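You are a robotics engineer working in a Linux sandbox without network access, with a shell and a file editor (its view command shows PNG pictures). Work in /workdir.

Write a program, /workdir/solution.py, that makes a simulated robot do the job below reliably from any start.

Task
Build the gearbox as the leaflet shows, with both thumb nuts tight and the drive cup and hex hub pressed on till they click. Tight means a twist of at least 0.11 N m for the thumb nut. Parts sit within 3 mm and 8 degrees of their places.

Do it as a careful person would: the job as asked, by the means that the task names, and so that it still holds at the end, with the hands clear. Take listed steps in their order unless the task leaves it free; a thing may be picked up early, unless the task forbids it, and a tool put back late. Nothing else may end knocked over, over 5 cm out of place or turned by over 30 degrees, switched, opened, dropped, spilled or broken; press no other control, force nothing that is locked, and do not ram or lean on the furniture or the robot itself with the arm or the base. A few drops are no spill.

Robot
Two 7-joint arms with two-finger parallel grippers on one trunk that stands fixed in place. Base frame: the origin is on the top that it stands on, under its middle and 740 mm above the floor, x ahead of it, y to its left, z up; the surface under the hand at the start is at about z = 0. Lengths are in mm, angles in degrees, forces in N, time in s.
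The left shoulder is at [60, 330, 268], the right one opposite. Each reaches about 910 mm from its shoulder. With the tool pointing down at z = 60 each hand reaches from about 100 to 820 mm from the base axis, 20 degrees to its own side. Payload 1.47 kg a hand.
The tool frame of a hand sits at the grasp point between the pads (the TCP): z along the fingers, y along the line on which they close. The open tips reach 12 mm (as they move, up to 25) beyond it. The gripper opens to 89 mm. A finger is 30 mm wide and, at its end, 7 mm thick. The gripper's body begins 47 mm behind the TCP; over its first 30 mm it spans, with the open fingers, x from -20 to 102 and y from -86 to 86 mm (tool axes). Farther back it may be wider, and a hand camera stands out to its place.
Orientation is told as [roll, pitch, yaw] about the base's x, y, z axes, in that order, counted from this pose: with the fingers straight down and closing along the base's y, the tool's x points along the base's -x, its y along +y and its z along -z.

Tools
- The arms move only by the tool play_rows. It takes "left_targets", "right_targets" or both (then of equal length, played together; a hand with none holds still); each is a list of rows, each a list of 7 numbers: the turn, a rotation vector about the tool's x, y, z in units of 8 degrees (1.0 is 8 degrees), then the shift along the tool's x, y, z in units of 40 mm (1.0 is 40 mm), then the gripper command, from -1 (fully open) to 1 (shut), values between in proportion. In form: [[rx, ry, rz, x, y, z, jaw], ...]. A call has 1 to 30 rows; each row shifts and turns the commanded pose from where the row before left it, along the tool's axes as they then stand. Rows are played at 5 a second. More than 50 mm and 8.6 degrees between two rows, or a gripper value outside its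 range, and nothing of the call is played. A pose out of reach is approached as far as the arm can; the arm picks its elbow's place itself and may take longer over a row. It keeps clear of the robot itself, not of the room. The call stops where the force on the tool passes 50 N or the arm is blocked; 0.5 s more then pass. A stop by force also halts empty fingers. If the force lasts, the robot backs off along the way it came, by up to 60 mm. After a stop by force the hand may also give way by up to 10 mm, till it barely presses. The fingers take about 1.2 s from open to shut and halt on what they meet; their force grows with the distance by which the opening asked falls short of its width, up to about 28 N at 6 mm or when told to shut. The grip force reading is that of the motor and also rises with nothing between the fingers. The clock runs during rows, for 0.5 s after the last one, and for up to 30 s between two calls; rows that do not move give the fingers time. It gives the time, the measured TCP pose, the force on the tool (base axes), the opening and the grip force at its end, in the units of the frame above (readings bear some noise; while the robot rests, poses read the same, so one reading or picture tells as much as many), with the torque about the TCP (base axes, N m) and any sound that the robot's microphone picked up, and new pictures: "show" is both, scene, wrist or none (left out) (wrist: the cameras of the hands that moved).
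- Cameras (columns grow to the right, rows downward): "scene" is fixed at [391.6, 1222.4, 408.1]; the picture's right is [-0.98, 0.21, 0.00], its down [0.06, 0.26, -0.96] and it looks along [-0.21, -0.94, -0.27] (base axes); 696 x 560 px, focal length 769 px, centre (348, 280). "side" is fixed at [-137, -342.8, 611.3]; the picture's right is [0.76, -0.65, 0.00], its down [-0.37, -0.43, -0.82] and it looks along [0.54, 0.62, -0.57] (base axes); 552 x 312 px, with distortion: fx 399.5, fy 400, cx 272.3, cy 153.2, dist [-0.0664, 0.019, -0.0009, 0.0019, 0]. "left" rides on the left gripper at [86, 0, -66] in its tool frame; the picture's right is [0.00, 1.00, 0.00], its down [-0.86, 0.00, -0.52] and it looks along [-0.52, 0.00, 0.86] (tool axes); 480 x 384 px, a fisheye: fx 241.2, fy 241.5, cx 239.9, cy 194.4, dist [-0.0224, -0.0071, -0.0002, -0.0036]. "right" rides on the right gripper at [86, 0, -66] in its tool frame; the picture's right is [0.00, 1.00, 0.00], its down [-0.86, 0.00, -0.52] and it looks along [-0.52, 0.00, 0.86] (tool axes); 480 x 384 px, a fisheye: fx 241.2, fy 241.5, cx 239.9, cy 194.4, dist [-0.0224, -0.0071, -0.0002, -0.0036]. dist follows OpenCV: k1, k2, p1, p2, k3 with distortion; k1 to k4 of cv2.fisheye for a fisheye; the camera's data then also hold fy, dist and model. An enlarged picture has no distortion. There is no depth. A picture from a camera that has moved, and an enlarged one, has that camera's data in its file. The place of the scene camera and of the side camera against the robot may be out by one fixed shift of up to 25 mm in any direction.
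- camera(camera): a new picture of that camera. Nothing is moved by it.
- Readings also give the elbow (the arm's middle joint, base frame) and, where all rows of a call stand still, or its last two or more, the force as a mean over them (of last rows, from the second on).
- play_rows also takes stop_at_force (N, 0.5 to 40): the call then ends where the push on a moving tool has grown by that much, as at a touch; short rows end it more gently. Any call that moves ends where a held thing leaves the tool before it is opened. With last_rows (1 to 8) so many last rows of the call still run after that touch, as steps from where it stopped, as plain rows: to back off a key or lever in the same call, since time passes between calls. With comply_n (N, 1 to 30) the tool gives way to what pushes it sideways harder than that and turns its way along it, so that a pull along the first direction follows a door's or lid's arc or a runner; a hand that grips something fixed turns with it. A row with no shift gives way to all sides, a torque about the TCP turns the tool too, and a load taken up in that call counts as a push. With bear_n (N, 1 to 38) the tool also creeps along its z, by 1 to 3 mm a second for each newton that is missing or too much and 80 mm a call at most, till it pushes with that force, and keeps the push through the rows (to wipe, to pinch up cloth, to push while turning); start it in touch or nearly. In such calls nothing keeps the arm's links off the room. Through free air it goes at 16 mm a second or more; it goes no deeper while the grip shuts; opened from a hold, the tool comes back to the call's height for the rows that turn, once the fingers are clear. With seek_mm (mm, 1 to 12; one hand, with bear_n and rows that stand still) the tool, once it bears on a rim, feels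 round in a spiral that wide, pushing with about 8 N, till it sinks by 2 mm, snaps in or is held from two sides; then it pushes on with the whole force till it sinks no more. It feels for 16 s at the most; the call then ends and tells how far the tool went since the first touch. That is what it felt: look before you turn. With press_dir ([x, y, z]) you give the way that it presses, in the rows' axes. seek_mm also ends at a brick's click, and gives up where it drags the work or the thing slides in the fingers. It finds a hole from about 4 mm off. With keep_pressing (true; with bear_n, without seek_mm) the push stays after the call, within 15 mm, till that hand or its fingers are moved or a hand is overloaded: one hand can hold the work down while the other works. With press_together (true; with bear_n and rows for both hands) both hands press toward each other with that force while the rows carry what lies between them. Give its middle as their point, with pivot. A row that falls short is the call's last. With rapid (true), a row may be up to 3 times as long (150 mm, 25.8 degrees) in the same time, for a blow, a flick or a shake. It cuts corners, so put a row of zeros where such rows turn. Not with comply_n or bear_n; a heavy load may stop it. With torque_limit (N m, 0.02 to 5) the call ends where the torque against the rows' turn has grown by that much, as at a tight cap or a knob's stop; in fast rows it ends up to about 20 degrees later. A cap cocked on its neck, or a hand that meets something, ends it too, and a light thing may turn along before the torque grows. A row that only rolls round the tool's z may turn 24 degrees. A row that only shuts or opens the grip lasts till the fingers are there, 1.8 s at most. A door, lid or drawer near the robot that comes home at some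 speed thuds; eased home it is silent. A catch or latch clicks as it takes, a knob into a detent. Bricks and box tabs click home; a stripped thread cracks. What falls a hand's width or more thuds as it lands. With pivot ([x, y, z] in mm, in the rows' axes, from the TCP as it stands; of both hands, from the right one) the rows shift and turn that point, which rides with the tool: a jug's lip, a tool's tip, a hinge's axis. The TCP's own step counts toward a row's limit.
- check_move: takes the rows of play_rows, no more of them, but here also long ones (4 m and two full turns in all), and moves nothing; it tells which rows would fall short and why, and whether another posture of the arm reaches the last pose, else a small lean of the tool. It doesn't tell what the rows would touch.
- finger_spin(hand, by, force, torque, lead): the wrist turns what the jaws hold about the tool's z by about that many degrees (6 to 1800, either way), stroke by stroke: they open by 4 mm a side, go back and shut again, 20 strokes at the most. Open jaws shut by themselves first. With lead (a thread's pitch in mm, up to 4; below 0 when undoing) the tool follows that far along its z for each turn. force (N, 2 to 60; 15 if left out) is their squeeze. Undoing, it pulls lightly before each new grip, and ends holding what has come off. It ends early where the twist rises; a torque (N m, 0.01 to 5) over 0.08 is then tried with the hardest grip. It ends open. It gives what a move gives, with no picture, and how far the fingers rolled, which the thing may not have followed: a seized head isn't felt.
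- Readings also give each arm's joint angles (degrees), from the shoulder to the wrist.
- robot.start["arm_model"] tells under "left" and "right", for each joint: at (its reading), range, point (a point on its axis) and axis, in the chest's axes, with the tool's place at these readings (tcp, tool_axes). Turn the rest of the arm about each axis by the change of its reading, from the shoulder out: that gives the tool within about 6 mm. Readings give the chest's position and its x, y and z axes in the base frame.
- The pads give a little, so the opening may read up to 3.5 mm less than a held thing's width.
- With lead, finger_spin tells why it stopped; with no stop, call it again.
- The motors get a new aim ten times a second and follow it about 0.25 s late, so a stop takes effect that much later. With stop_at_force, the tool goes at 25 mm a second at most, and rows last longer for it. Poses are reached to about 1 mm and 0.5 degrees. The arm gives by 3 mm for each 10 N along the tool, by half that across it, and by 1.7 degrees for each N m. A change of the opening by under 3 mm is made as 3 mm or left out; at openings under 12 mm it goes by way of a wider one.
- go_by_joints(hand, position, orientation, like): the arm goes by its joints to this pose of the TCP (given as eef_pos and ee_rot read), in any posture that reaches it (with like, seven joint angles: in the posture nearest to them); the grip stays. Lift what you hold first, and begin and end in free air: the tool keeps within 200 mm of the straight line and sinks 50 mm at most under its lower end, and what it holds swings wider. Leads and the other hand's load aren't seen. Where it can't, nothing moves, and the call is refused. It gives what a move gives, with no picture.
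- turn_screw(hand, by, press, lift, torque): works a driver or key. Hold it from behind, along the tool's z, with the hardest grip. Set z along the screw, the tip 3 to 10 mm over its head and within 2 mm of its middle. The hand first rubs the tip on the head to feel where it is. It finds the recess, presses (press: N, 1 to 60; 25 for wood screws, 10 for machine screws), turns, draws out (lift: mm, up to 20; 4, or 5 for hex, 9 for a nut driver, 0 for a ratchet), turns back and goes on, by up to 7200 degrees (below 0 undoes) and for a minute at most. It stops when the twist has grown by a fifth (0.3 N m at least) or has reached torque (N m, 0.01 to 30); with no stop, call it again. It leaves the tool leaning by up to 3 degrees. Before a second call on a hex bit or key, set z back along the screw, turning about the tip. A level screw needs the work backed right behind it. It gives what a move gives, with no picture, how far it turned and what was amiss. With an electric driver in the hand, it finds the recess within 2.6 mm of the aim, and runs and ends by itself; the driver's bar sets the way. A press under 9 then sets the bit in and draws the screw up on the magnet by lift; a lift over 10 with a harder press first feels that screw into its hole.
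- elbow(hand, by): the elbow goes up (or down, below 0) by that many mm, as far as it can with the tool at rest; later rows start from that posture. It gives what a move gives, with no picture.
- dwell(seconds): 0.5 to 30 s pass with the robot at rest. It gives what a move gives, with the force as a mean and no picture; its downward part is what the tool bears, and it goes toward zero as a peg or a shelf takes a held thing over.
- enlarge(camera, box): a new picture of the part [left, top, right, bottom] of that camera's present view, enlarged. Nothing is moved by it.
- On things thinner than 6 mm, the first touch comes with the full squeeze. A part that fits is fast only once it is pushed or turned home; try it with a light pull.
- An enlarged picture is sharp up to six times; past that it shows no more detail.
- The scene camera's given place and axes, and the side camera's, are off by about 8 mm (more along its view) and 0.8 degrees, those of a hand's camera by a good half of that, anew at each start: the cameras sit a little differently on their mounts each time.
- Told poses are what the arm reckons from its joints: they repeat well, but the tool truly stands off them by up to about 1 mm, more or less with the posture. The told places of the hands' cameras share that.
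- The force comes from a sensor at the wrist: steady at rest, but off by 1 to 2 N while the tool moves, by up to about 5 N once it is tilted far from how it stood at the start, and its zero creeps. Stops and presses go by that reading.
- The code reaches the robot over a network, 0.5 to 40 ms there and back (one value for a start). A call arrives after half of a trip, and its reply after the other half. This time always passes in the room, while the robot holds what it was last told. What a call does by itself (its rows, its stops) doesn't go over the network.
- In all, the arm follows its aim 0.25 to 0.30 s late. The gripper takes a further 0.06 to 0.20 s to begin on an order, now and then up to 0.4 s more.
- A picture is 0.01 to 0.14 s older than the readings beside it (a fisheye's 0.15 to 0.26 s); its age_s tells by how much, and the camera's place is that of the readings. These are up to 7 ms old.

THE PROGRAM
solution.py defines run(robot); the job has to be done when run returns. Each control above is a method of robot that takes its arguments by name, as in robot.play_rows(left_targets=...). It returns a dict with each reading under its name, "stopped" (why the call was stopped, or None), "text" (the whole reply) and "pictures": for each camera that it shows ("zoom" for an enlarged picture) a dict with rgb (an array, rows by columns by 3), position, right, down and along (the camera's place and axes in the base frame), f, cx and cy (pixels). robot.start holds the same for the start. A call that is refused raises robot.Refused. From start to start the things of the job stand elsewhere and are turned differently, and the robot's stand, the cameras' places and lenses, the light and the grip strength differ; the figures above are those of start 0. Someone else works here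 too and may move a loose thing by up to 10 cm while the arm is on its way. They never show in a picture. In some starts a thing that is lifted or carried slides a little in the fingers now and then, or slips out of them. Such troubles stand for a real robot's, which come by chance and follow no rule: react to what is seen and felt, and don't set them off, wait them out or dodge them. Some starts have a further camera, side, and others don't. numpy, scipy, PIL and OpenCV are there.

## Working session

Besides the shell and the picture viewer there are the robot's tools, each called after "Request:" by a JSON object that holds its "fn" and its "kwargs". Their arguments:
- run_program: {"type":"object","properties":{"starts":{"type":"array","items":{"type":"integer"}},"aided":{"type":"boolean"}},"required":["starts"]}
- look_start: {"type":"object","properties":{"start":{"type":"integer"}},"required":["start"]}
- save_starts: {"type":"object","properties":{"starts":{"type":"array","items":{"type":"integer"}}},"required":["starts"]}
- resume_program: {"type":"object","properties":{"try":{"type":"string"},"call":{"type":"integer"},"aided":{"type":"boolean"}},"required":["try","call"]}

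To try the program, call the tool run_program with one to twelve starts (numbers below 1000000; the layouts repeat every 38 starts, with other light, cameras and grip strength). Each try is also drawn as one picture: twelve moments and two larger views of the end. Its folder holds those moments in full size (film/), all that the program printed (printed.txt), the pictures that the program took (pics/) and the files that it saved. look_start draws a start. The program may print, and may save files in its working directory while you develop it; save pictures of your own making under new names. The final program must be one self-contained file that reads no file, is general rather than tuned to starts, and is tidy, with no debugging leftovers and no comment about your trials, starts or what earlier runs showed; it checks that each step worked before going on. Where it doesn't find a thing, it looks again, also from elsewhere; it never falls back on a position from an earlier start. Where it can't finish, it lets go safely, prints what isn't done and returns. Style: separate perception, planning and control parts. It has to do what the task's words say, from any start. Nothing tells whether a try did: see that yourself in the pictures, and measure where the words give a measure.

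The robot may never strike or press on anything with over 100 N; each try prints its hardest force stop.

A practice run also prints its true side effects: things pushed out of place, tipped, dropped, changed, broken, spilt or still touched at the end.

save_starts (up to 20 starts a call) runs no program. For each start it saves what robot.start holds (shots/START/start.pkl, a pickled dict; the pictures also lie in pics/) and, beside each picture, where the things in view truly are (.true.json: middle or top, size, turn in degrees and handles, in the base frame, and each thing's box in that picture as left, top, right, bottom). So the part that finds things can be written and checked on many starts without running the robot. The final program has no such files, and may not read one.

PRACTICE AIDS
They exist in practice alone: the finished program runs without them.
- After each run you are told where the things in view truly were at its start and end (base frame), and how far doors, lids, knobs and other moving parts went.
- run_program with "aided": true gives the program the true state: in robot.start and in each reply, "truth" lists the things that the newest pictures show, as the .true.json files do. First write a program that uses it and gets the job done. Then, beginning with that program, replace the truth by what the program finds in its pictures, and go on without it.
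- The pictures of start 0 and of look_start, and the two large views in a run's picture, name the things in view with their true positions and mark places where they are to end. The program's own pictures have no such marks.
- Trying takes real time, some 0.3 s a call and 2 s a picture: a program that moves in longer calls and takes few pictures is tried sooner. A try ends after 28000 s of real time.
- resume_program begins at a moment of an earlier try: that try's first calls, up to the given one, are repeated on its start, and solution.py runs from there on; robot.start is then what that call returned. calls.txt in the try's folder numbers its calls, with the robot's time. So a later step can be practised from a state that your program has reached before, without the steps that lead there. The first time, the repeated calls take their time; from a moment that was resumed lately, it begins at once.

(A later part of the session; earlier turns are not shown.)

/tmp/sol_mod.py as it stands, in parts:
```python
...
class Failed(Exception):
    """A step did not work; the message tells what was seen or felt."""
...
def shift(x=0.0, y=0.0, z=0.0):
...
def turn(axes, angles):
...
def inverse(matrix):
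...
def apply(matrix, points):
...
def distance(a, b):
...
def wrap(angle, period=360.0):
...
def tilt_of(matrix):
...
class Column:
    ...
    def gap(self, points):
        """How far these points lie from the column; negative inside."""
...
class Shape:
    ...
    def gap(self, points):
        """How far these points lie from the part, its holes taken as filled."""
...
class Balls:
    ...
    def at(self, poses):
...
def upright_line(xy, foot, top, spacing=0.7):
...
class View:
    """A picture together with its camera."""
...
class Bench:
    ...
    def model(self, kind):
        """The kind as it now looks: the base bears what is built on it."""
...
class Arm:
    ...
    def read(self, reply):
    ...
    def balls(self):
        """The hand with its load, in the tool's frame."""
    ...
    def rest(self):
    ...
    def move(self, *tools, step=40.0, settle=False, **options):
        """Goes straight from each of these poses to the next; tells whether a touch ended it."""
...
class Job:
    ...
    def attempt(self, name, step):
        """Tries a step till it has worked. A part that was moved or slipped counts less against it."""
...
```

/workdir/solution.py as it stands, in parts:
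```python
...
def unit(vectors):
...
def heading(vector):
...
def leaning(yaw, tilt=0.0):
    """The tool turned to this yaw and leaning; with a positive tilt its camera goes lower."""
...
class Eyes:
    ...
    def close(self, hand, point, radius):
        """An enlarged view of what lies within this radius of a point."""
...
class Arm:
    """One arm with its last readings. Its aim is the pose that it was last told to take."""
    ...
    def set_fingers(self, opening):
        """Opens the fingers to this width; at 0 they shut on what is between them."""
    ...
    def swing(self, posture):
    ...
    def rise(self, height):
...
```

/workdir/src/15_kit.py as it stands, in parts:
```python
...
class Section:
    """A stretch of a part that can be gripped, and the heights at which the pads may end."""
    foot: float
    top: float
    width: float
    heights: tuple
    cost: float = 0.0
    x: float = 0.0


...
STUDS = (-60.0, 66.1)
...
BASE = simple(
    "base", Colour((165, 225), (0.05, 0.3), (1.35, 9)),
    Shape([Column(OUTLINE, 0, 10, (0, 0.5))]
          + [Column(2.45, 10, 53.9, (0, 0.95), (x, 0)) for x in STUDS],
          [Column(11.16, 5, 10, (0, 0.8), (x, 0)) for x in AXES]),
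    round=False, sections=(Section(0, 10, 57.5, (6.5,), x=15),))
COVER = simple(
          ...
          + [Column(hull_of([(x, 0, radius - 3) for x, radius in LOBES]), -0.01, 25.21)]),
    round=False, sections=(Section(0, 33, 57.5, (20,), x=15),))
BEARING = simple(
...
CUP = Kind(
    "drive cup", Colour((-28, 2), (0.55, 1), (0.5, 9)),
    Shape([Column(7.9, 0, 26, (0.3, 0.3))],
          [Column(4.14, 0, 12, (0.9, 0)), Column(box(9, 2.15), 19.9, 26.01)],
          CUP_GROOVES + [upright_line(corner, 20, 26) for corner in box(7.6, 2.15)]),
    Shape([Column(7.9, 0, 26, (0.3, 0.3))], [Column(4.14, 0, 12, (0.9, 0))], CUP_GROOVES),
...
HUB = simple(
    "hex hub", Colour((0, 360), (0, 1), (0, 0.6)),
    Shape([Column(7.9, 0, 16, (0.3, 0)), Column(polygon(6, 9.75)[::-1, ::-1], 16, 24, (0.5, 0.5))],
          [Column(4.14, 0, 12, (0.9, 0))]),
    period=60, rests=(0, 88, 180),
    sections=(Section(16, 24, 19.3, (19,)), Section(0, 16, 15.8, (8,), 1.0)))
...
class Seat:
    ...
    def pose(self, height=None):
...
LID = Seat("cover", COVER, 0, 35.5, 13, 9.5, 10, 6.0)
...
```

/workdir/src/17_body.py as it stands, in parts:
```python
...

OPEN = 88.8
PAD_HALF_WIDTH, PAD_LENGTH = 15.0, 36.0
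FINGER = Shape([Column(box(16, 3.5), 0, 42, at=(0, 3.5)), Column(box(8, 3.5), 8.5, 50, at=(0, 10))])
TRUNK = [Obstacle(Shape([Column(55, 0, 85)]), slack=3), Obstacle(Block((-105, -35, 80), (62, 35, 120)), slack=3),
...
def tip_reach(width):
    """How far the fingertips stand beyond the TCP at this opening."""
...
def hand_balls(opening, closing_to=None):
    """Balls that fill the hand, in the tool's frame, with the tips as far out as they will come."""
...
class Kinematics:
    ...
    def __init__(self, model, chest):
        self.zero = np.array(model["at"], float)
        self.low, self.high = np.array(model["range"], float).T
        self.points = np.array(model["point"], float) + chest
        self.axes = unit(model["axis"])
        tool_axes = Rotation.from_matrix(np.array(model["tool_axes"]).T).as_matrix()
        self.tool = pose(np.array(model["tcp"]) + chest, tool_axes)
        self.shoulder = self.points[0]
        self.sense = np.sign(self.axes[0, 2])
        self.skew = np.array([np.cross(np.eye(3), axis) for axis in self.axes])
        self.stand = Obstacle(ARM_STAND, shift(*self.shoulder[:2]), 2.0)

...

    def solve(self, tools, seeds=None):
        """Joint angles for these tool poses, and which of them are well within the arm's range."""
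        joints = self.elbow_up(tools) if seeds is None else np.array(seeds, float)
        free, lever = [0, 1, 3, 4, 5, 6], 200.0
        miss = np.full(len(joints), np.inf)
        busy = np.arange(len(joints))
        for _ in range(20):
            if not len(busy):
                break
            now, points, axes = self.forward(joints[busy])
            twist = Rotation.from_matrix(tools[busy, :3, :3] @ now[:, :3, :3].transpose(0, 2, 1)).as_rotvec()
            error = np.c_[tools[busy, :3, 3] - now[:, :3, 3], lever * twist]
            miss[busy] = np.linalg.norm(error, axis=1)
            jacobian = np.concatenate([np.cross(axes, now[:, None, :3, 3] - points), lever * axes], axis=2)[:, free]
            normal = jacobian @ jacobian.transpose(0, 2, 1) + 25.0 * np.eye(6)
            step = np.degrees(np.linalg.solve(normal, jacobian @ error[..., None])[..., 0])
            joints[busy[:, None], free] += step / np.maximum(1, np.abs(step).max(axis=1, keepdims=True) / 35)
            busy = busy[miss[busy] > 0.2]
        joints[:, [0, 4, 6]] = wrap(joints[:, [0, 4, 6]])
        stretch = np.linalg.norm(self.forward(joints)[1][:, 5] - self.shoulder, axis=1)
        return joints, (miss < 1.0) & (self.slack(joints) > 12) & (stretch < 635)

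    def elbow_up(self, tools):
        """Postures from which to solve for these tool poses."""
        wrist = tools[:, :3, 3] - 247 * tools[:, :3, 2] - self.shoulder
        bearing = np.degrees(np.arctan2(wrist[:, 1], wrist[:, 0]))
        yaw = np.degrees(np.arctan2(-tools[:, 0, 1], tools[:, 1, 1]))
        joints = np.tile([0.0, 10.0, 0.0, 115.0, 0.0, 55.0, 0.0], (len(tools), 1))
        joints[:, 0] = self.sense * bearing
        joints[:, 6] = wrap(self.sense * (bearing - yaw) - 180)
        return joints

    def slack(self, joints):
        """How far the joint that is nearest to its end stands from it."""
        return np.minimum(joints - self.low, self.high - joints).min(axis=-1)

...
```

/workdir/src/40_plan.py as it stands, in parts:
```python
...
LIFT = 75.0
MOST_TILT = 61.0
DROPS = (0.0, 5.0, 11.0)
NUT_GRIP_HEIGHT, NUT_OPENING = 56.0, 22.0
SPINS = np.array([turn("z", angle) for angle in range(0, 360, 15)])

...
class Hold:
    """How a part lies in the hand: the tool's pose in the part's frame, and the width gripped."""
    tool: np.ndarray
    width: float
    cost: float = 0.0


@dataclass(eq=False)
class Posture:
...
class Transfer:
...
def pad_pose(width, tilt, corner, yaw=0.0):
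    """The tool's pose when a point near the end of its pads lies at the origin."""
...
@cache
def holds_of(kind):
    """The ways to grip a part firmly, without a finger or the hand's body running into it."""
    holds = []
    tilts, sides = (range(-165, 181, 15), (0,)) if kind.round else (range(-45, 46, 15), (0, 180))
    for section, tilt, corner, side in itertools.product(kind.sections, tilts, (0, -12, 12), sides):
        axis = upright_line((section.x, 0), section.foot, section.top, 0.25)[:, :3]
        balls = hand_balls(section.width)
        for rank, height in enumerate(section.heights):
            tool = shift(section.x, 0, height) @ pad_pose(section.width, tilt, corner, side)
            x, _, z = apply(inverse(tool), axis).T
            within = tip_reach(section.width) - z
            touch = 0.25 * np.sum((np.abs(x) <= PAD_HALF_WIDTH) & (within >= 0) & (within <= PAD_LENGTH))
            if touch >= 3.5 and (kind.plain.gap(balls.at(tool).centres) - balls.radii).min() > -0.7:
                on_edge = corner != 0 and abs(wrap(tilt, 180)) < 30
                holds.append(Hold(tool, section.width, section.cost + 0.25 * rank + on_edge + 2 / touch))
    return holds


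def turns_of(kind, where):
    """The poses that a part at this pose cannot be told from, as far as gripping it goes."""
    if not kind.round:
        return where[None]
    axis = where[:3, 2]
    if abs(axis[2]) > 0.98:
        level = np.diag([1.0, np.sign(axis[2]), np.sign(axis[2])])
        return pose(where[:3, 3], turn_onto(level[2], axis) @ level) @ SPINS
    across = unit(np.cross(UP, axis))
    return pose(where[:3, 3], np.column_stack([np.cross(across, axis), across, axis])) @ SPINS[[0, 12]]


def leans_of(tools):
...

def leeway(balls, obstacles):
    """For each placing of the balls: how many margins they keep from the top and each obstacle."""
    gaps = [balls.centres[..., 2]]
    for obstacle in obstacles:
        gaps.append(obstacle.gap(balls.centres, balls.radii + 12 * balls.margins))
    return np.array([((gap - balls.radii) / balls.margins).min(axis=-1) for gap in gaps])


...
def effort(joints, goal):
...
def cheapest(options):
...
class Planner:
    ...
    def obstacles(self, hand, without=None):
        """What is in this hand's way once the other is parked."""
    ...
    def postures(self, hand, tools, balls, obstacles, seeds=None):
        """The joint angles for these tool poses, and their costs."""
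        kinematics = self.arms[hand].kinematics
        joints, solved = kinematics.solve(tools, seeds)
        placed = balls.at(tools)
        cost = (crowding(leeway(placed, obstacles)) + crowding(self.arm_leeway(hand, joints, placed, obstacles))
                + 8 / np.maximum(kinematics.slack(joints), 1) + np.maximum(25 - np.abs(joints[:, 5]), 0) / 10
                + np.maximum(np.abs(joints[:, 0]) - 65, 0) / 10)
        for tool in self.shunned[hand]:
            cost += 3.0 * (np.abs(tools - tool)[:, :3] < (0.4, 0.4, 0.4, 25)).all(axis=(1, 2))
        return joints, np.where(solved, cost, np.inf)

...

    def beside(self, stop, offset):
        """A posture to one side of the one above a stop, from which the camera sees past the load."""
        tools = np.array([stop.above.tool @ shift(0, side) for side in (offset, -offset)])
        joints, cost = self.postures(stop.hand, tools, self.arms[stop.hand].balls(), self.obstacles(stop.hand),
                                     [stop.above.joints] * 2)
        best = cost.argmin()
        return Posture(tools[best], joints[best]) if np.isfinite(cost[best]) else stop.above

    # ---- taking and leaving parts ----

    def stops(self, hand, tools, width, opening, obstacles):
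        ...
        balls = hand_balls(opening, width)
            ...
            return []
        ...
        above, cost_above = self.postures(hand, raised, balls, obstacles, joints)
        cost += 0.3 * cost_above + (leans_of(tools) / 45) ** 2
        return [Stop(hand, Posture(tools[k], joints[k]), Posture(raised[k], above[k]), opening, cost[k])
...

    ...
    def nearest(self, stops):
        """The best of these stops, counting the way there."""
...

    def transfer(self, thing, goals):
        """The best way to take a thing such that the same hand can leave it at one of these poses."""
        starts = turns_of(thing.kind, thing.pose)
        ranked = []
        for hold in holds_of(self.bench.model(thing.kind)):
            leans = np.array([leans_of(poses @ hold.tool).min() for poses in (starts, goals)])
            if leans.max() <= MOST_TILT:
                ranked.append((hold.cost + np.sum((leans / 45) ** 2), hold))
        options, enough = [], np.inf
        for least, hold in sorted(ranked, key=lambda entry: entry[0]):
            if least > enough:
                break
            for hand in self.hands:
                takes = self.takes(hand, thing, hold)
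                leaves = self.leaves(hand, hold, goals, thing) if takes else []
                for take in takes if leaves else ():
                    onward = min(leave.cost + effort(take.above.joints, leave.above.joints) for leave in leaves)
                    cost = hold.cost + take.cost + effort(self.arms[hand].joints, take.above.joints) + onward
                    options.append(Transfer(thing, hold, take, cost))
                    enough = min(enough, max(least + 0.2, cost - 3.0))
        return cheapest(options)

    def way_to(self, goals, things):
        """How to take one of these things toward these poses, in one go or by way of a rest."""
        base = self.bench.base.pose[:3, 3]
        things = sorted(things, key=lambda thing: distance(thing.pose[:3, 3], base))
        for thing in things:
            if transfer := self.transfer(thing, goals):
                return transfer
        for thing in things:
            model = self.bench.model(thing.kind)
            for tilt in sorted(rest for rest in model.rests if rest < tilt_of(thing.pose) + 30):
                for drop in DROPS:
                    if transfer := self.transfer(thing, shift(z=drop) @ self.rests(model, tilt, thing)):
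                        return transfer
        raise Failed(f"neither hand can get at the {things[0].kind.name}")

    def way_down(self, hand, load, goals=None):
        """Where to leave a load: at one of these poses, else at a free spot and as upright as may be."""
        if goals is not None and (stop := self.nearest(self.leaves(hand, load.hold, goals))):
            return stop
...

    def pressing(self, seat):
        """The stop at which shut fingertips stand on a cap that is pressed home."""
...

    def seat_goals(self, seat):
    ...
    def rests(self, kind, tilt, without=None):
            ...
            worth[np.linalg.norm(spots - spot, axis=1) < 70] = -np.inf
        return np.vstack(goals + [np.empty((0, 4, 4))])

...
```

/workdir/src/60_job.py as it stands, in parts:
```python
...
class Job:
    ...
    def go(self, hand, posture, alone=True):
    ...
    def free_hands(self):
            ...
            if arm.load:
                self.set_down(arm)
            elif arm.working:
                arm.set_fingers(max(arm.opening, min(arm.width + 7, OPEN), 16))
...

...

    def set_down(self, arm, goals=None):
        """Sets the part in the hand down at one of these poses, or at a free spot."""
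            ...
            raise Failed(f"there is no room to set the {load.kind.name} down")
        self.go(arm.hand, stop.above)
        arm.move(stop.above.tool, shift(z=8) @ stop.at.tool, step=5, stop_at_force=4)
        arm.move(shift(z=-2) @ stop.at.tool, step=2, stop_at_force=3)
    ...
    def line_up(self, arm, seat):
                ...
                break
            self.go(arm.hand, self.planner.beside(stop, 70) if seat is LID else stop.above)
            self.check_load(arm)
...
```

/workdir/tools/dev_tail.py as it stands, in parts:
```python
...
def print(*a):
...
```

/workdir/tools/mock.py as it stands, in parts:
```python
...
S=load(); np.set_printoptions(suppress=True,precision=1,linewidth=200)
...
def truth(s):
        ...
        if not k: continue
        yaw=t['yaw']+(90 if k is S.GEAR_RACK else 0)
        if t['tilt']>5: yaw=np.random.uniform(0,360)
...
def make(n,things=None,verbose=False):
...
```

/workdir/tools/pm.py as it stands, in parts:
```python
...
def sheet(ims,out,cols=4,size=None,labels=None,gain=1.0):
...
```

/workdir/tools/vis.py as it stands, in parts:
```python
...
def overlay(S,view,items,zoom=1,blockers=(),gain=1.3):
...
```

```bash
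cd /workdir && python - <<'EOF'
import re
def sub(f,a,b,n=1):
    s=open(f).read(); assert s.count(a)>=1,(f,a); open(f,'w').write(s.replace(a,b) if n==0 else s.replace(a,b,n))
open('tools/ed.py','w').write('''def sub(f,a,b,n=1):
    f='/workdir/'+f; s=open(f).read(); assert s.count(a)>=1,(f,a); assert n==0 or s.count(a)==n,('many',s.count(a),a); open(f,'w').write(s.replace(a,b))
def block(f,start,end,new):
    f='/workdir/'+f; s=open(f).read(); assert s.count(start)==1,(s.count(start),start); i=s.index(start); j=s.index(end,i+len(start)) if end else len(s); open(f,'w').write(s[:i]+new+s[j:])
''')
import sys; sys.path.insert(0,'tools')
from ed import *
sub('tools/mock.py',"yaw=t['yaw']+(90 if k is S.GEAR_RACK else 0)","yaw=t['yaw']")
f='src/17_body.py'
sub(f,'''        self.low, self.high = np.array(model["range"], float).T
''','''        self.low, self.high = np.array(model["range"], float).T + np.outer((1, -1), JOINT_MARGINS)
''')
sub(f,'''OPEN = 88.8
''','''OPEN = 88.8
JOINT_MARGINS = (10, 10, 10, 3, 10, 10, 8)
''')
sub(f,"(self.slack(joints) > 12)","(self.slack(joints) > 0)")
sub(f,'''    def elbow_up(self, tools):
        """Postures from which to solve for these tool poses."""''','''    def reach(self, tools):
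        """Like solve, with the elbow upright where that will do, else swung to one side."""
        joints, solved = self.solve(tools)
        for swivel in (30, -30):
            cramped = np.flatnonzero(~solved & (np.abs(joints[:, 6]) > self.high[6]))
            if len(cramped):
                swung, better = self.solve(tools[cramped], joints[cramped] + (-swivel, 0, swivel, 0, 0, 0, 0))
                joints[cramped[better]], solved[cramped[better]] = swung[better], True
        return joints, solved

    def elbow_up(self, tools):
        """Postures from which to solve for these tool poses."""''')
sub(f,'''    def solve(self, tools, seeds=None):''','''    def solve(self, tools, seeds=None):''')
sub(f,'"""How far the joint that is nearest to its end stands from it."""','"""How far the joint that is nearest to the end of its safe range stands from it."""')
f='src/15_kit.py'
sub(f,'''    cost: float = 0.0
    x: float = 0.0
''','''    cost: float = 0.0
    x: float = 0.0
    yaws: tuple = (0,)
''')
sub(f,"round=False, sections=(Section(0, 10, 57.5, (6.5,), x=15),))","""round=False, sections=(Section(0, 10, 57.5, (6.5,), 0, 15, (0, 180)),
                           *(Section(10, 53, 4.9, (24,), 3, x, range(0, 360, 20)) for x in STUDS)))""")
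sub(f,"Section(0, 33, 57.5, (20,), x=15)","Section(0, 33, 57.5, (20,), 0, 15, (0, 180))")
sub(f,'"""A stretch of a part that can be gripped, and the heights at which the pads may end."""','"""A stretch of a part that can be gripped, with the heights and yaws that the pads may have."""')
f='src/40_plan.py'
block(f,'@cache\ndef holds_of(kind):','def turns_of','''@cache
def holds_of(kind):
    """The ways to grip a part firmly, without a finger or the hand's body running into it."""
    holds = []
    tilts = range(-165, 181, 15) if kind.round else range(-60, 61, 15)
    for section, tilt, corner in itertools.product(kind.sections, tilts, CORNERS):
        axis = upright_line((section.x, 0), section.foot, section.top, 0.25)[:, :3]
        for (rank, height), yaw in itertools.product(enumerate(section.heights), section.yaws):
            tool = shift(section.x, 0, height) @ pad_pose(section.width, tilt, corner, yaw)
            x, _, z = apply(inverse(tool), axis).T
            within = tip_reach(section.width) - z
            touch = 0.25 * np.sum((np.abs(x) <= PAD_HALF_WIDTH) & (within >= 0) & (within <= PAD_LENGTH))
            if touch >= 3.5:
                on_edge = corner != 0 and abs(wrap(tilt, 180)) < 30
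                holds.append(Hold(tool, section.width, section.cost + 0.25 * rank + on_edge + 2 / touch))
    if kind in (CUP, HUB):
        length = kind.shape.hull[:, 2].max()
        holds += [Hold(shift(z=length / 2) @ turn("y", 90) @ pad_pose(length, tilt, corner, yaw), length, 1.5)
                  for tilt, corner, yaw in itertools.product(range(-60, 31, 15), CORNERS, (90, 270))]
    return [hold for hold in holds
            if (kind.plain.gap(hand_balls(hold.width).at(hold.tool).centres) - hand_balls(hold.width).radii).min() > -0.7]


''')
sub(f,"DROPS = (0.0, 5.0, 11.0)\n","DROPS = (0.0, 5.0, 11.0)\nCORNERS = (0, -12, 12)\n")
sub(f,"joints, solved = kinematics.solve(tools, seeds)\n        placed","joints, solved = kinematics.reach(tools) if seeds is None else kinematics.solve(tools, seeds)\n        placed")
sub(f,"+ 8 / np.maximum(kinematics.slack(joints), 1) + np.maximum(25 - np.abs(joints[:, 5]), 0) / 10","+ 8 / (np.abs(kinematics.slack(joints)) + 10) + np.maximum(20 - np.abs(joints[:, 5]), 0) / 10\n                + np.abs(joints[:, 2]) / 40")
sub(f,"cost += 0.3 * cost_above + (leans_of(tools) / 45) ** 2","cost += 0.3 * cost_above + (leans_of(tools) / 45) ** 2 + 2 * np.maximum(-tools[:, 2, 0] - 0.5, 0)")
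block(f,'    def beside(self, stop, offset):','    # ---- taking and leaving','''    def vantage(self, stop, aside=0.0):
        """A posture near the one above a stop, from which the camera sees the place past the load."""
        above = stop.above.tool
        back = pose(above[:3, 2] * (1, 1, 0) * LIFT / above[2, 2] * (above[2, 0] < -0.3))
        tools = np.array([back @ above @ shift(0, side) for side in (aside, -aside)])
        joints, cost = self.postures(stop.hand, tools, self.arms[stop.hand].balls(), self.obstacles(stop.hand),
                                     [stop.above.joints] * 2)
        best = cost.argmin()
        return Posture(tools[best], joints[best]) if np.isfinite(cost[best]) else stop.above

''')
block(f,'    def transfer(self, thing, goals):','    def pressing(self, seat):','''    def transfer(self, thing, goals):
        """The best way to take a thing such that the same hand can leave it at one of these poses."""
        options, enough = [], np.inf
        for least, hold in ranked_holds(self.bench.model(thing.kind), turns_of(thing.kind, thing.pose), goals):
            if least > enough:
                break
            for hand in self.hands:
                takes = self.takes(hand, thing, hold)
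                leaves = self.leaves(hand, hold, goals, thing) if takes else []
                for take in takes if leaves else ():
                    onward = min(leave.cost + effort(take.above.joints, leave.above.joints) for leave in leaves)
                    cost = hold.cost + take.cost + effort(self.arms[hand].joints, take.above.joints) + onward
                    options.append(Transfer(thing, hold, take, cost))
                    enough = min(enough, max(least + 0.3, cost - 3.0))
        return cheapest(options)

    def way_to(self, goals, things):
        """How to take one of these things toward these poses, in one go or by way of a rest."""
        base = self.bench.base.pose[:3, 3]
        things = sorted(things, key=lambda thing: distance(thing.pose[:3, 3], base))
        transfers = itertools.chain(
            (self.transfer(thing, goals) for thing in things),
            (self.transfer(thing, rests) for thing in things
             for rests in self.stages(self.bench.model(thing.kind), goals, thing)))
        if transfer := next(filter(None, transfers), None):
            return transfer
        raise Failed(f"neither hand can get at the {things[0].kind.name}")

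    def way_down(self, hand, load, goals):
        """Where to set a load down on its way to these poses."""
        stages = self.stages(load.model, goals)
        if load.kind is BASE:
            stages = itertools.chain([goals], stages)
        if stop := next(filter(None, (self.nearest(self.leaves(hand, load.hold, rests)) for rests in stages)), None):
            return stop
        raise Failed(f"there is no room to set the {load.kind.name} down")

    def stages(self, kind, goals, thing=None):
        """Sets of poses in which to set a part down on its way to the goals; the better sets come first."""
        tilts = sorted(tilt for tilt in kind.rests if not thing or tilt < tilt_of(thing.pose) + 30)
        rests = [self.rests(kind, tilt, thing) for tilt in tilts]
        for poses in itertools.chain((self.handy(kind, each, goals, thing) for each in rests), rests):
            yield from (shift(z=drop) @ poses for drop in DROPS if len(poses))

    def handy(self, kind, rests, goals, thing):
        """Those of these resting poses from which one grip brings a part to one of the goals."""
        poses = []
        for (_, hold), hand in itertools.product(ranked_holds(kind, rests, goals), self.hands):
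            if len(poses) < 12 and self.leaves(hand, hold, goals, thing):
                stops = self.stops(hand, rests @ hold.tool, hold.width, hold.width + 12, self.obstacles(hand, thing))
                poses += [turns_of(kind, stop.at.tool @ inverse(hold.tool))
                          for stop in sorted(stops, key=lambda stop: stop.cost)[:6]]
        return np.vstack(poses + [NO_POSES])

''')
sub(f,"return np.vstack(goals + [np.empty((0, 4, 4))])","return np.vstack(goals + [NO_POSES])")
sub(f,"SPINS = np.array","NO_POSES = np.empty((0, 4, 4))\nSPINS = np.array")
sub(f,"def leeway(balls, obstacles):",'''def ranked_holds(kind, starts, goals):
    """The holds with which the tool stays upright enough at both ends, each with its least cost."""
    ranked = []
    for hold in holds_of(kind):
        leans = np.array([leans_of(poses @ hold.tool).min(initial=180) for poses in (starts, goals)])
        if leans.max() <= MOST_TILT:
            ranked.append((hold.cost + np.sum((leans / 45) ** 2), hold))
    return sorted(ranked, key=lambda entry: entry[0])


def leeway(balls, obstacles):''')
f='src/60_job.py'
block(f,'    def set_down(self, arm, goals=None):','        self.go(arm.hand, stop.above)\n        arm.move(stop.above.tool, shift(z=8)','''    def set_down(self, arm, goals=NO_POSES):
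        """Sets the part in the hand down, on its way to these poses."""
        load = arm.load
        stop = self.planner.way_down(arm.hand, load, goals)
''')
sub(f,"        self.set_down(arm)\n        return False","        self.set_down(arm, self.planner.seat_goals(seat))\n        return False")
sub(f,"self.planner.beside(stop, 70) if seat is LID else stop.above","self.planner.vantage(stop, 70 * (seat is LID))")
EOF
cat > tools/m2.sh <<'EOF'
cd /workdir; A=(); B=(); k=0; for n in "$@"; do if ((k++%2)); then A+=($n); else B+=($n); fi; done
(python tools/mock.py ${A[@]} > /tmp/m1.txt 2>&1 & python tools/mock.py ${B[@]} > /tmp/m2.txt 2>&1; wait); cut -c1-260 /tmp/m1.txt /tmp/m2.txt | grep -v "^Not done\|^The gearbox\|!! rows" | uniq
EOF
bash tools/m2.sh 0 3 5 7 12 13 16 18 22 25 26 27 31 32
```

```text
fit the OUT bearing in the cover: neither hand can get at the bearing
3 28s calls 236 swings 71 bear:r30>30 gear:r15>15 gear:l30>30 gear:l15>15 gear:r50 arc264 gear:l60 arc264 bear:l30>30 bear:l30>30
7 22s calls 265 swings 59 gear:r30>30 nut:r15>15 gear:l35 arc264 nut:r30>30 gear:r35 arc144 cup:r15>REST90 cup:r30>60 hub:r28>60
tighten the OUT thumb nut: there is no free route for the right arm
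13 25s calls 345 swings 93 base:l30>REST0 bear:l30>30 bear:l30>30 gear:l35 arc240 gear:l35 gear:l35 gear:l35 gear:r60 arc168 cup:r45>45 hub:l17>REST88 hub:r43>45
18 21s calls 283 swings 66 bear:l30>30 bear:l30>30 gear:l30>30 gear:l15>15 gear:r50 arc264 nut:r15>15 gear:l60 arc240 cup:l45>45 hub:r17>REST88 hub:r28>60
25 15s calls 292 swings 81 bear:l30>30 bear:l30>30 gear:l15>15 gear:l15>15 gear:r15>15 gear:r50 arc264 gear:l60 arc264 bear:r30>30 cup:r30>60 hub:l28>60
27 24s calls 324 swings 91 base:l0>REST0 gear:r15>15 gear:r15>15 gear:r15>15 gear:r35 arc228 nut:r15>15 gear:r35 arc252 cup:r45>45 hub:l60>REST88 hub:r43>45
fit the OUT thumb nut: neither hand can get at the thumb nut
32 22s calls 171 swings 52 bear:r30>30 gear:r15>15 gear:r15>15 cove:l15>15 gear:l35 arc264
0 25s calls 285 swings 67 bear:l30>30 bear:l30>30 gear:r15>15 gear:r15>15 gear:r15>15 nut:l15>15 gear:r35 arc240 nut:r15>15 gear:l35 arc192 bear:l30>30 cup:l30>REST90 cup:r30>60 hub:r43>45
5 22s calls 304 swings 78 base:r0>REST0 gear:r30>30 gear:r15>15 gear:r35 arc240 gear:l35 arc264 cup:r0>REST90 cup:r30>60 hub:r28>60
fit the drive cup: neither hand can get at the drive cup
12 74s calls 243 swings 66 base:l0>REST0 gear:r15>15 gear:r50 arc228 gear:r35 arc216
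16 23s calls 306 swings 88 base:l0>REST0 bear:l30>30 bear:l30>30 gear:l15>15 gear:l30>30 gear:l50 arc264 nut:r15>15 gear:l60 arc240 bear:l30>30 cup:l30>60 hub:l28>60
22 19s calls 294 swings 79 base:l30>REST0 bear:l30>30 nut:l15>15 gear:l35 arc264 gear:r35 arc216 cup:l30>60 hub:r43>45
fit the hex hub: neither hand can get at the hex hub
26 43s calls 246 swings 63 gear:r15>15 gear:r15>15 gear:r15>15 gear:l50 arc264 gear:r35 arc252 cup:r30>60
31 28s calls 284 swings 66 bear:l30>30 bear:l30>30 gear:l15>15 gear:l30>30 gear:l15>15 gear:r35 arc264 nut:r15>15 gear:l60 arc264 bear:l30>30 bear:l30>30 cup:l15>REST90 cup:r30>60 hub:l28>60
```

```bash
cd /workdir && python tools/why.py 26 hub; python tools/why.py 12 cup; python tools/why.py 32 nut 2 | cut -c1-200 | head -24; python tools/why.py 3 bearing 6 | grep "^bear"; python /tmp/dbg.py 13 | cut -c1-400
```

```text
hex hub [  94.9 -419.5    7.9] tilt 88.0 axis [-1.  -0.1  0. ] leaflets [array([ 525. , -319.5])] base [ 372.3 -256.6]
(0, 'l') {'hand:Balls': 9, 'hand:stand': 5}
(0, 'r') {'hand:stand': 14}
(15, 'l') {'hand:Balls': 26, 'hand:stand': 3, 'hand:top': 1}
(15, 'r') {'hand:stand': 27, 'hand:top': 3}
(30, 'l') {'hand:stand': 10, 'hand:top': 11, 'hand:Balls': 11}
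(30, 'r') {'hand:stand': 20, 'hand:top': 11, 'above': 1}
(45, 'l') {'hand:top': 16, 'hand:Balls': 3, 'hand:stand': 7}
(45, 'r') {'hand:top': 16, 'hand:stand': 10}
(60, 'l') {'hand:top': 10, 'hand:Balls': 1, 'hand:stand': 4, 'hand:Block[    0 -1080    72]': 1}
(60, 'r') {'hand:top': 10, 'hand:stand': 5, 'hand:Block[    0 -1080    72]': 1}
drive cup [ 102.6 -424.7    7.9] tilt 90.0 axis [0.6 0.8 0. ] leaflets [array([ 525., -217.])] base [119.7  32.8]
(0, 'l') {'hand:Balls': 23, 'hand:stand': 1}
(0, 'r') {'hand:stand': 24}
(15, 'l') {'hand:Balls': 42, 'hand:top': 3, 'hand:stand': 3}
(15, 'r') {'hand:stand': 41, 'hand:top': 7}
(30, 'l') {'hand:Balls': 26, 'hand:top': 20, 'hand:stand': 2}
(30, 'r') {'hand:top': 21, 'hand:stand': 26, 'above': 1}
(45, 'l') {'hand:top': 23, 'hand:Balls': 4, 'hand:stand': 15}
(45, 'r') {'hand:top': 23, 'hand:stand': 18, 'ik j7': 1}
(60, 'l') {'hand:top': 32, 'hand:Balls': 3, 'hand:stand': 6, 'far': 1}
(60, 'r') {'hand:top': 32, 'ik j7': 4, 'hand:stand': 6}
thumb nut [  84. -248.    0.] tilt 0.0 axis [0. 0. 1.] leaflets [array([525. ,  57.3])] base [320.4 204.1]
(0, 'l') {'hand:Balls': 63, 'hand:stand': 9}
(0, 'r') {'hand:stand': 72}
(15, 'l') {'hand:Balls': 113, 'hand:stand': 31}
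(15, 'r') {'hand:stand': 142, 'hand:top': 2}
(30, 'l') {'hand:stand': 67, 'hand:Balls': 46, 'hand:top': 31}
(30, 'r') {'hand:stand': 113, 'hand:top': 31}
(45, 'l') {'hand:Balls': 22, 'hand:stand': 80, 'hand:top': 42}
(45, 'r') {'hand:top': 53, 'hand:stand': 91}
(60, 'l') {'hand:top': 76, 'hand:trunk': 4, 'hand:stand': 58, 'hand:Balls': 6}
(60, 'r') {'hand:top': 76, 'hand:trunk': 4, 'hand:stand': 62, 'ik j7': 2}
thumb nut [306. -11.   0.] tilt 0.0 axis [0. 0. 1.] leaflets [array([525. ,  57.3])] base [320.4 204.1]
(0, 'l') {'ok1': 66, 'ik j7': 6}
(0, 'r') {'ok1': 66, 'ik j7': 6}
(15, 'l') {'ok1': 70, 'ok2': 16, 'ok3': 4, 'ik j7': 4, 'hand:top': 48, 'above': 2}
(15, 'r') {'ok1': 70, 'ok2': 16, 'ik j7': 4, 'ok3': 5, 'hand:top': 48, 'above': 1}
(30, 'l') {'hand:top': 96, 'ok1': 34, 'above': 6, 'ok2': 3, 'ik j7': 5}
(30, 'r') {'hand:top': 96, 'ok1': 35, 'ik j7': 6, 'above': 6, 'ok2': 1}
(45, 'l') {'hand:top': 116, 'ok2': 15, 'ok3': 5, 'ik j7': 4, 'hand:cluster gear': 2, 'hand:hex hub': 1, 'hand:drive cup': 1}
(45, 'r') {'hand:top': 116, 'ok2': 16, 'ik j7': 4, 'ok3': 4, 'hand:cluster gear': 2, 'hand:hex hub': 1, 'hand:drive cup': 1}
(60, 'l') {'hand:top': 120, 'ok4': 5, 'ok3': 2, 'hand:drive cup': 1, 'ik j7': 6, 'ik j6': 2, 'hand:trunk': 3, 'ok6': 1, 'ok5': 2, 'hand:cluster gear': 1, 'hand:hex hub': 1}
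(60, 'r') {'hand:top': 120, 'ok4': 6, 'ik j7': 6, 'hand:drive cup': 1, 'ok5': 2, 'ok6': 1, 'hand:trunk': 3, 'ik j6': 2, 'ok3': 1, 'hand:cluster gear': 1, 'hand:hex hub': 1}
bearing [120. 249.  13.] tilt 0.0 axis [0. 0. 1.] leaflets [array([433.,  34.])] base [272.3  98.9]
bearing [121. 207.  13.] tilt 0.0 axis [0. 0. 1.] leaflets [array([433.,  34.])] base [272.3  98.9]
bearing [122. 165.  13.] tilt 0.0 axis [0. 0. 1.] leaflets [array([433.,  34.])] base [272.3  98.9]
bearing [162. 250.  13.] tilt 0.0 axis [0. 0. 1.] leaflets [array([433.,  34.])] base [272.3  98.9]
bearing [163. 208.  13.] tilt 0.0 axis [0. 0. 1.] leaflets [array([433.,  34.])] base [272.3  98.9]
bearing [164. 166.  13.] tilt 0.0 axis [0. 0. 1.] leaflets [array([433.,  34.])] base [272.3  98.9]
right from [ 390. -330.  350.] [  0.  -28.6   0.  123.8   0.   84.8   0. ] to [233.9   0.  149.9] [  62.2  -12.2    0.   143.7    0.    48.5 -165.8] other [361.9   1.1  74.1] base [300.   0.  -2.] ['base:l30>REST0', 'bear:l30>30', 'bear:l0>0', 'bear:l30>30', 'gear:l0>0', 'gear:l0>0', 'gear:l0>0', 'cove:l0>0', 'nut:l0>0', 'gear:l35', 'arc240', 'nut:l0>0', 'gear:l35']
18 18 ('Balls', array([355. ,  29.1, 128.1]), array([0., 0., 0.])) [45.8 42.1 38.2 34.3 30.4 23.  18.3 17.1 16.1 10.6  2.1 -1.6  4.7  5.5  6. ] 6.004036681012462
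26 18  [3.  2.3 1.7 1.2 0.8 0.5 0.4 0.3 0.3 0.4 0.5 0.8 1.2 1.6 2. ] 2.0423348982811604
```

```bash
cd /workdir && cat > /tmp/w2.py <<'EOF'
import sys; sys.path.insert(0,'/workdir/tools')
from mock import *
n=int(sys.argv[1]); np.random.seed(n); R,J,W,log=make(n); P=J.planner; J.attempt(*J.steps[0]); hand=sys.argv[3]
t=[t for t in J.bench.things if sys.argv[2] in t.kind.name and t.kind.sections][0]; K=J.arms[hand].kinematics
out=[]
for h in S.holds_of(t.kind):
    b=S.hand_balls(h.width+7,h.width)
    for T in S.turns_of(t.kind,t.pose)@h.tool:
        if S.leans_of(T[None])[0]>61: continue
        c=b.at(np.array([S.shift(z=l)@T for l in (0,7,16,30,50,75)])).centres
        if (c[0,:,2]-b.radii-b.margins).min()<0: continue
        g=K.stand.gap(c,999)-b.radii-b.margins; k=np.unravel_index(g.argmin(),g.shape)
        out.append((g.min(),round(np.degrees(np.arcsin(-T[2,0]))),h.width,k[0],b.centres[k[1]],T))
out.sort(key=lambda o:-o[0])
seen={}
for o in out:
    if seen.setdefault((o[1],o[2]),0)<2:
        seen[o[1],o[2]]+=1; q,ok=K.reach(o[5][None]); 
        if o[0]>-15: print(round(o[0],1),'tilt',*o[1:5],q[0],ok[0])
EOF
python /tmp/w2.py 32 nut right; echo; python /tmp/w2.py 26 hub right; echo; python /tmp/w2.py 12 cup right; python - <<'EOF'
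import sys,pickle; sys.path.insert(0,'/workdir/tools')
from vis import *
S=load()
P=pickle.load(open('runs/011_start12/pics.pkl','rb')); ims=[]
for i in (5,):
    v=S.View(P[i]); im=overlay(S,v,[(S.ARM_STAND,S.shift(60,-330))],3); ims.append(im[:700])
sheet(ims,'v/a.png',1)
EOF
```

```text
5.2 tilt -60 17.7 0 [14.  13.3 24. ] [ 74.6  14.8   0.  153.1  -0.4  72.1 179.9] False
2.5 tilt -60 17.7 0 [ 11.5 -15.8  21.5] [  64.    14.6    0.   153.4    3.6   71.9 -179.1] False
-4.5 tilt 30 17.7 0 [-14.  -13.3  24. ] [ 74.3 -26.3   0.  179.   -0.4  57.3  -0.4] False
-7.9 tilt 30 17.7 0 [-14.   18.4  24. ] [ 66.3 -26.7   0.  179.3   3.7  57.3   3.4] False
-11.4 tilt -45 17.7 2 [ 92.   0. -68.] [ 97.8 -13.7  30.  175.5 -12.8  58.6 165.4] True
-11.9 tilt -45 17.7 2 [ 92.   0. -68.] [  51.6  -13.   -30.   174.8   12.6   58.8 -166. ] True

11.5 tilt -60 24.0 0 [ 14.  -16.5  23.9] [ -79.9   15.9    0.   151.4    1.8   72.7 -177.2] False
2.3 tilt 30 24.0 0 [-14.   16.5  23.9] [-77.5 -23.5   0.  177.4   1.2  56.2   5.1] True
-3.9 tilt -47 15.8 0 [  0.   44.5 -45. ] [-21.5  -8.3   0.  173.3 -23.6  60.5 171.9] False
-10.8 tilt -45 24.0 2 [ 92.   0. -68.] [ -78.9   -1.8    0.   164.2    1.7   62.7 -176.5] False
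-12.7 tilt -47 19.3 0 [  0.   45.7 -45. ] [-49.8 -11.9  30.  175.7 -18.   58.3 166.1] True
-12.7 tilt -58 19.3 0 [  0.  -45.7 -45. ] [-146.3    5.     0.   168.    25.    64.4 -176.5] False
-14.6 tilt -32 15.8 0 [  0.   44.5 -45. ] [-30.1 -36.3   0.  185.8 -21.9  58.9 159.1] False
-14.6 tilt 32 15.8 0 [  0.  -44.5 -45. ] [-30.2 -36.3   0.  185.8 -22.   58.9 -21. ] False

11.2 tilt -60 15.8 0 [ 14.  -17.4  24. ] [-104.7   12.5    0.   157.8   18.3   69.1 -176.5] False
9.2 tilt -60 26.0 0 [14.  22.5 23.8] [-42.4  15.8   0.  151.8  -7.2  72.3 178.2] False
9.0 tilt -60 15.8 0 [  4.  -20.9  12.5] [-104.2   12.1    0.   158.7   18.8   68.7 -176.6] False
0.6 tilt -45 15.8 2 [ 92.   0. -68.] [-100.1   -6.6    0.   170.    19.6   60.4 -172.2] False
0.5 tilt 30 26.0 0 [-14.  -22.5  23.8] [-46.9 -23.5   0.  177.6  -7.5  55.5  -6.5] True
-1.1 tilt -45 15.8 2 [ 92.   0. -68.] [ -99.5   -7.4    0.   170.9   20.1   60.3 -172.1] False
-5.1 tilt 30 15.8 5 [  0.   44.5 -45. ] [-92.8 -31.    0.  182.6  18.5  56.   17.6] False
-6.0 tilt -30 15.8 3 [ 92.   0. -68.] [ -92.7  -31.     0.   182.6   18.5   56.  -162.4] False
-6.8 tilt -45 26.0 2 [ 92.   0. -68.] [-44.1  -2.    0.  164.5  -7.7  62.3 176.8] False
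-8.0 tilt -30 15.8 5 [  0.  -44.5 -45. ] [ -91.9  -32.6    0.   183.5   18.8   56.6 -161.7] False
-8.0 tilt 30 15.8 5 [  0.   44.5 -45. ] [-91.9 -32.6   0.  183.5  18.8  56.6  18.3] False
```

View /workdir/v/a.png

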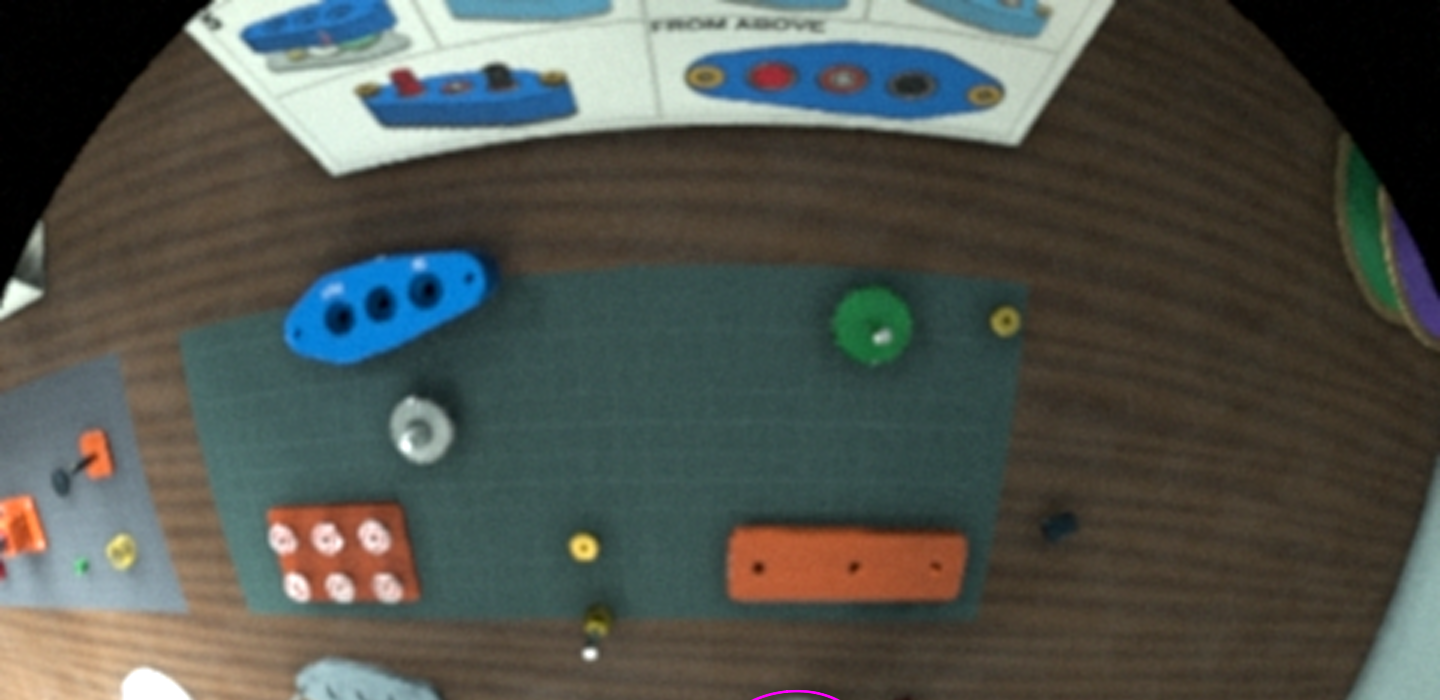

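```bash
cd /workdir && python - <<'EOF'
import sys; sys.path.insert(0,'tools')
from ed import *
sub('src/17_body.py','''        for swivel in (30, -30):''','''        for swivel in (30, -30, 60, -60, 90, -90):''')
sub('src/40_plan.py',"np.abs(joints[:, 2]) / 40","np.abs(joints[:, 2]) / 60")
EOF
python /tmp/w2.py 32 nut right | head -3; cat src/*.py > solution.py; cat >> solution.py <<'EOF'
def run(robot):
    np.set_printoptions(suppress=True,precision=0,linewidth=200)
    f=open('log.txt','w'); arm=Arm(robot,'left'); K=arm.kinematics
    arm.rise(90); arm.set_fingers(26)
    def go(T):
        q,ok=K.reach(T[None]); print('plan',q[0],ok[0],file=f); arm.swing(Posture(T,q[0])); print(' got',arm.joints,(arm.tool-T)[:3,3],file=f)
    go(shift(400,250,300)@leaning(180))
    for name,P,tilt,corner in (('a',(84,248,9),-60,12),('b',(84,248,9),30,-12),('c',(145,330,9),-60,12),('d',(200,330,9),-45,12)):
        b=heading(np.subtract(P,K.shoulder))
        best=None
        for yaw in (b,b+180):
            T=pose(P)@pad_pose(17.7,tilt,corner,yaw)
            if T[:2,2]@np.subtract(P,K.shoulder)[:2]<0: break
        print(name,T[:3,3],file=f)
        try:
            out=unit(np.subtract(P,K.shoulder)*(1,1,0))
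            go(pose(out*110+(0,0,90))@T)
            go(shift(z=75)@T)
            for z in (40,3):
                arm.move(shift(z=z)@T,step=8,stop_at_force=5); print(' rows',z,arm.joints,(arm.tool-T)[:3,3],file=f)
            robot.enlarge(camera='left',box=[100,60,380,340]); 
            arm.rise(75); print(' up',arm.joints,file=f)
            arm.move(pose(out*110+(0,0,90))@T,step=20); print(' out',arm.joints,file=f)
        except Failed as e: print('FAILED',e,arm.joints,(arm.tool-T)[:3,3],file=f)
        try: go(shift(400,250,300)@leaning(180))
        except Failed as e: print('FAILED',e,file=f)
    f.close()
EOF
```

```text
5.2 tilt -60 17.7 0 [14.  13.3 24. ] [   6.4   33.7   60.   151.7  -25.1   78.9 -154.6] True
2.5 tilt -60 17.7 0 [ 11.5 -15.8  21.5] [  -4.6   33.3   60.   152.4  -21.7   76.7 -153.3] True
-4.5 tilt 30 17.7 0 [-14.  -13.3  24. ] [ 74.3 -26.3   0.  179.   -0.4  57.3  -0.4] False
```

Request:
{"fn": "run_program", "kwargs": {"starts": [6]}}

```text
start 6: the program ran to its end; ended at 64 s after 32 calls; force stops 0; side effects: none; picture: runs/021_start6/film.png
truly, at the start (base frame, mm): gearbox base middle [320.0, -197.0, 27.0], turned -88.0 degrees; skate bearing middle [318.0, 75.0, 17.0], turned -91.0 degrees; skate bearing middle [317.0, 33.0, 17.0], turned -91.0 degrees; skate bearing middle [316.0, -9.0, 17.0], turned -91.0 degrees; skate bearing middle [360.0, 74.0, 17.0], turned -91.0 degrees; skate bearing middle [359.0, 32.0, 17.0], turned -91.0 degrees; skate bearing middle [358.0, -10.0, 17.0], turned -91.0 degrees; input gear middle [454.0, -303.0, 28.0], turned 177.0 degrees; cluster gear middle [401.0, -308.0, 21.0], turned -101.0 degrees; output gear middle [440.0, -231.0, 28.0], turned 94.0 degrees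; gearbox cover middle [446.0, 87.0, 16.0], turned -93.0 degrees; thumb nut middle [366.0, -432.0, 7.0], turned -24.0 degrees; thumb nut middle [416.0, -147.0, 7.0], turned -158.0 degrees; drive cup middle [249.0, -233.0, 8.0], turned 107.0 degrees; hex hub middle [132.0, -192.0, 8.0], turned 173.0 degrees; gear rack middle [245.0, -355.0, 6.0], turned -90.0 degrees
truly, at the end (base frame, mm): gearbox base middle [320.0, -197.0, 27.0], turned -88.0 degrees; skate bearing middle [318.0, 75.0, 17.0], turned -91.0 degrees; skate bearing middle [317.0, 33.0, 17.0], turned -91.0 degrees; skate bearing middle [316.0, -9.0, 17.0], turned -91.0 degrees; skate bearing middle [360.0, 74.0, 17.0], turned -91.0 degrees; skate bearing middle [359.0, 32.0, 17.0], turned -91.0 degrees; skate bearing middle [358.0, -10.0, 17.0], turned -91.0 degrees; input gear middle [454.0, -303.0, 28.0], turned 177.0 degrees; cluster gear middle [401.0, -308.0, 21.0], turned -101.0 degrees; output gear middle [440.0, -231.0, 28.0], turned 94.0 degrees; gearbox cover middle [446.0, 87.0, 16.0], turned -93.0 degrees; thumb nut middle [366.0, -432.0, 7.0], turned -24.0 degrees; thumb nut middle [416.0, -147.0, 7.0], turned -158.0 degrees; drive cup middle [249.0, -233.0, 8.0], turned 107.0 degrees; hex hub middle [132.0, -192.0, 8.0], turned 173.0 degrees; rod end middle [360.0, 280.0, 27.0], turned -90.0 degrees
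```

```bash
cd /workdir && cut -c1-260 runs/021_start6/log.txt; ls runs/021_start6/pics runs/021_start6/film
```

```text
plan [ 13. -25.   0. 129.   0.  76.  13.] True
 got [ 12. -25.   1. 129.   0.  76.  13.] [ 0. -0.  0.]
a [ 91. 225.   9.]
plan [  16.   35.   60.  127.  -17.   98. -157.] True
 got [  15.   35.   60.  127.  -17.   98. -157.] [-0.  1.  0.]
plan [  74.    5.    0.  152.   -0.   84. -180.] False
 got [  24.    7.   50.  152.   -4.   84. -175.] [ 0. -0. -0.]
 rows 40 [  25.   18.   46.  151.  -10.   78. -169.] [-0.  0. 40.]
 rows 3 [  27.   24.   43.  150.  -14.   75. -166.] [-0. -1. 18.]
 up [  -3.    5.   76.  151.   -3.   88. -176.]
 out [  17.   33.   58.  128.  -16.   97. -159.]
plan [ 13. -25.   0. 129.   0.  76.  13.] True
 got [ 12. -25.   1. 130.   0.  76.  13.] [0. 1. 0.]
b [ 90. 228.  21.]
plan [ 74. -13.   0. 151.   0.  72.   0.] True
 got [ 72. -12.   2. 150.   0.  72.  -0.] [-0. -0. -0.]
plan [ 74. -37.   0. 172.   0.  75.   0.] True
 got [ 71. -37.   3. 172.   1.  75.  -1.] [-0.  0. -0.]
 rows 40 [ 71. -28.   4. 174.   2.  65.  -1.] [-0. -0. 39.]
 rows 3 [ 71. -19.   4. 175.   2.  54.  -1.] [-0. -0.  9.]
 up [ 70. -39.   4. 171.   2.  78.  -2.]
 out [ 68. -13.   5. 151.   1.  72.  -1.]
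plan [ 13. -25.   0. 129.   0.  76.  13.] True
 got [ 13. -25.   0. 129.   0.  76.  13.] [0. 1. 0.]
c [169. 330.   9.]
plan [ -58.   34.   60.  127.  -17.   98. -157.] True
 got [ -58.   34.   60.  127.  -16.   98. -158.] [ 0. -0.  1.]
plan [   0.    5.    0.  152.   -0.   84. -180.] False
FAILED a move of the left arm was refused: it found no way there; nothing moved [ -58.   34.   60.  127.  -16.   98. -158.] [110.  -1.  91.]
plan [ 13. -25.   0. 129.   0.  76.  13.] True
 got [ 13. -25.   1. 130.   0.  76.  13.] [-0. -0. -0.]
d [223. 330.  15.]
plan [ -57.   23.   60.  127.  -14.   88. -165.] True
 got [ -58.   24.   61.  127.  -14.   88. -164.] [ 0. -0.  0.]
plan [   0.   -4.    0.  151.    0.   78. -180.] False
 got [  56.   -7.  -56.  151.   -4.   78. -175.] [-0. -0. -0.]
 rows 40 [ 102.  -11. -103.  152.  -10.   72. -170.] [-0.  0. 40.]
 rows 3 [ 110.  -21. -113.  151.  -18.   68. -163.] [-0. -0. 15.]
 up [  76.  -26.  -77.  150.  -17.   85. -160.]
 out [ 112.  -36. -107.  126.  -23.   92. -154.]
plan [ 13. -25.   0. 129.   0.  76.  13.] True
 got [ 13. -25.   0. 130.   0.  76.  13.] [ 0. -0.  0.]
runs/021_start6/film:
00_0s.png
01_7s.png
02_13s.png
03_18s.png
04_24s.png
05_29s.png
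06_35s.png
07_41s.png
08_49s.png
09_56s.png
10_62s.png
11_64s.png

runs/021_start6/pics:
000_left.json
000_left.png
000_right.json
000_right.png
000_scene.json
000_scene.png
000_side.json
000_side.png
001_left.json
001_left.png
011_zoom.json
011_zoom.png
022_zoom.json
022_zoom.png
037_zoom.json
037_zoom.png
```

```bash
cd /workdir && python - <<'EOF'
import sys,json; sys.path.insert(0,'/workdir/tools')
from vis import *
from PIL import Image
S=load(); ims=[]
for n in ('011','022'):
    p=json.load(open(f'runs/021_start6/pics/{n}_zoom.json')); p['rgb']=np.array(Image.open(f'runs/021_start6/pics/{n}_zoom.png').convert('RGB'))
    ims.append(overlay(S,S.View(p),[(S.ARM_STAND,S.shift(60,330))],1))
ims.append(np.array(Image.open('runs/021_start6/film/03_18s.png').convert('RGB'))[:480,:640])
sheet(ims,'v/a.png',3)
EOF
```

```text
(no output)
```

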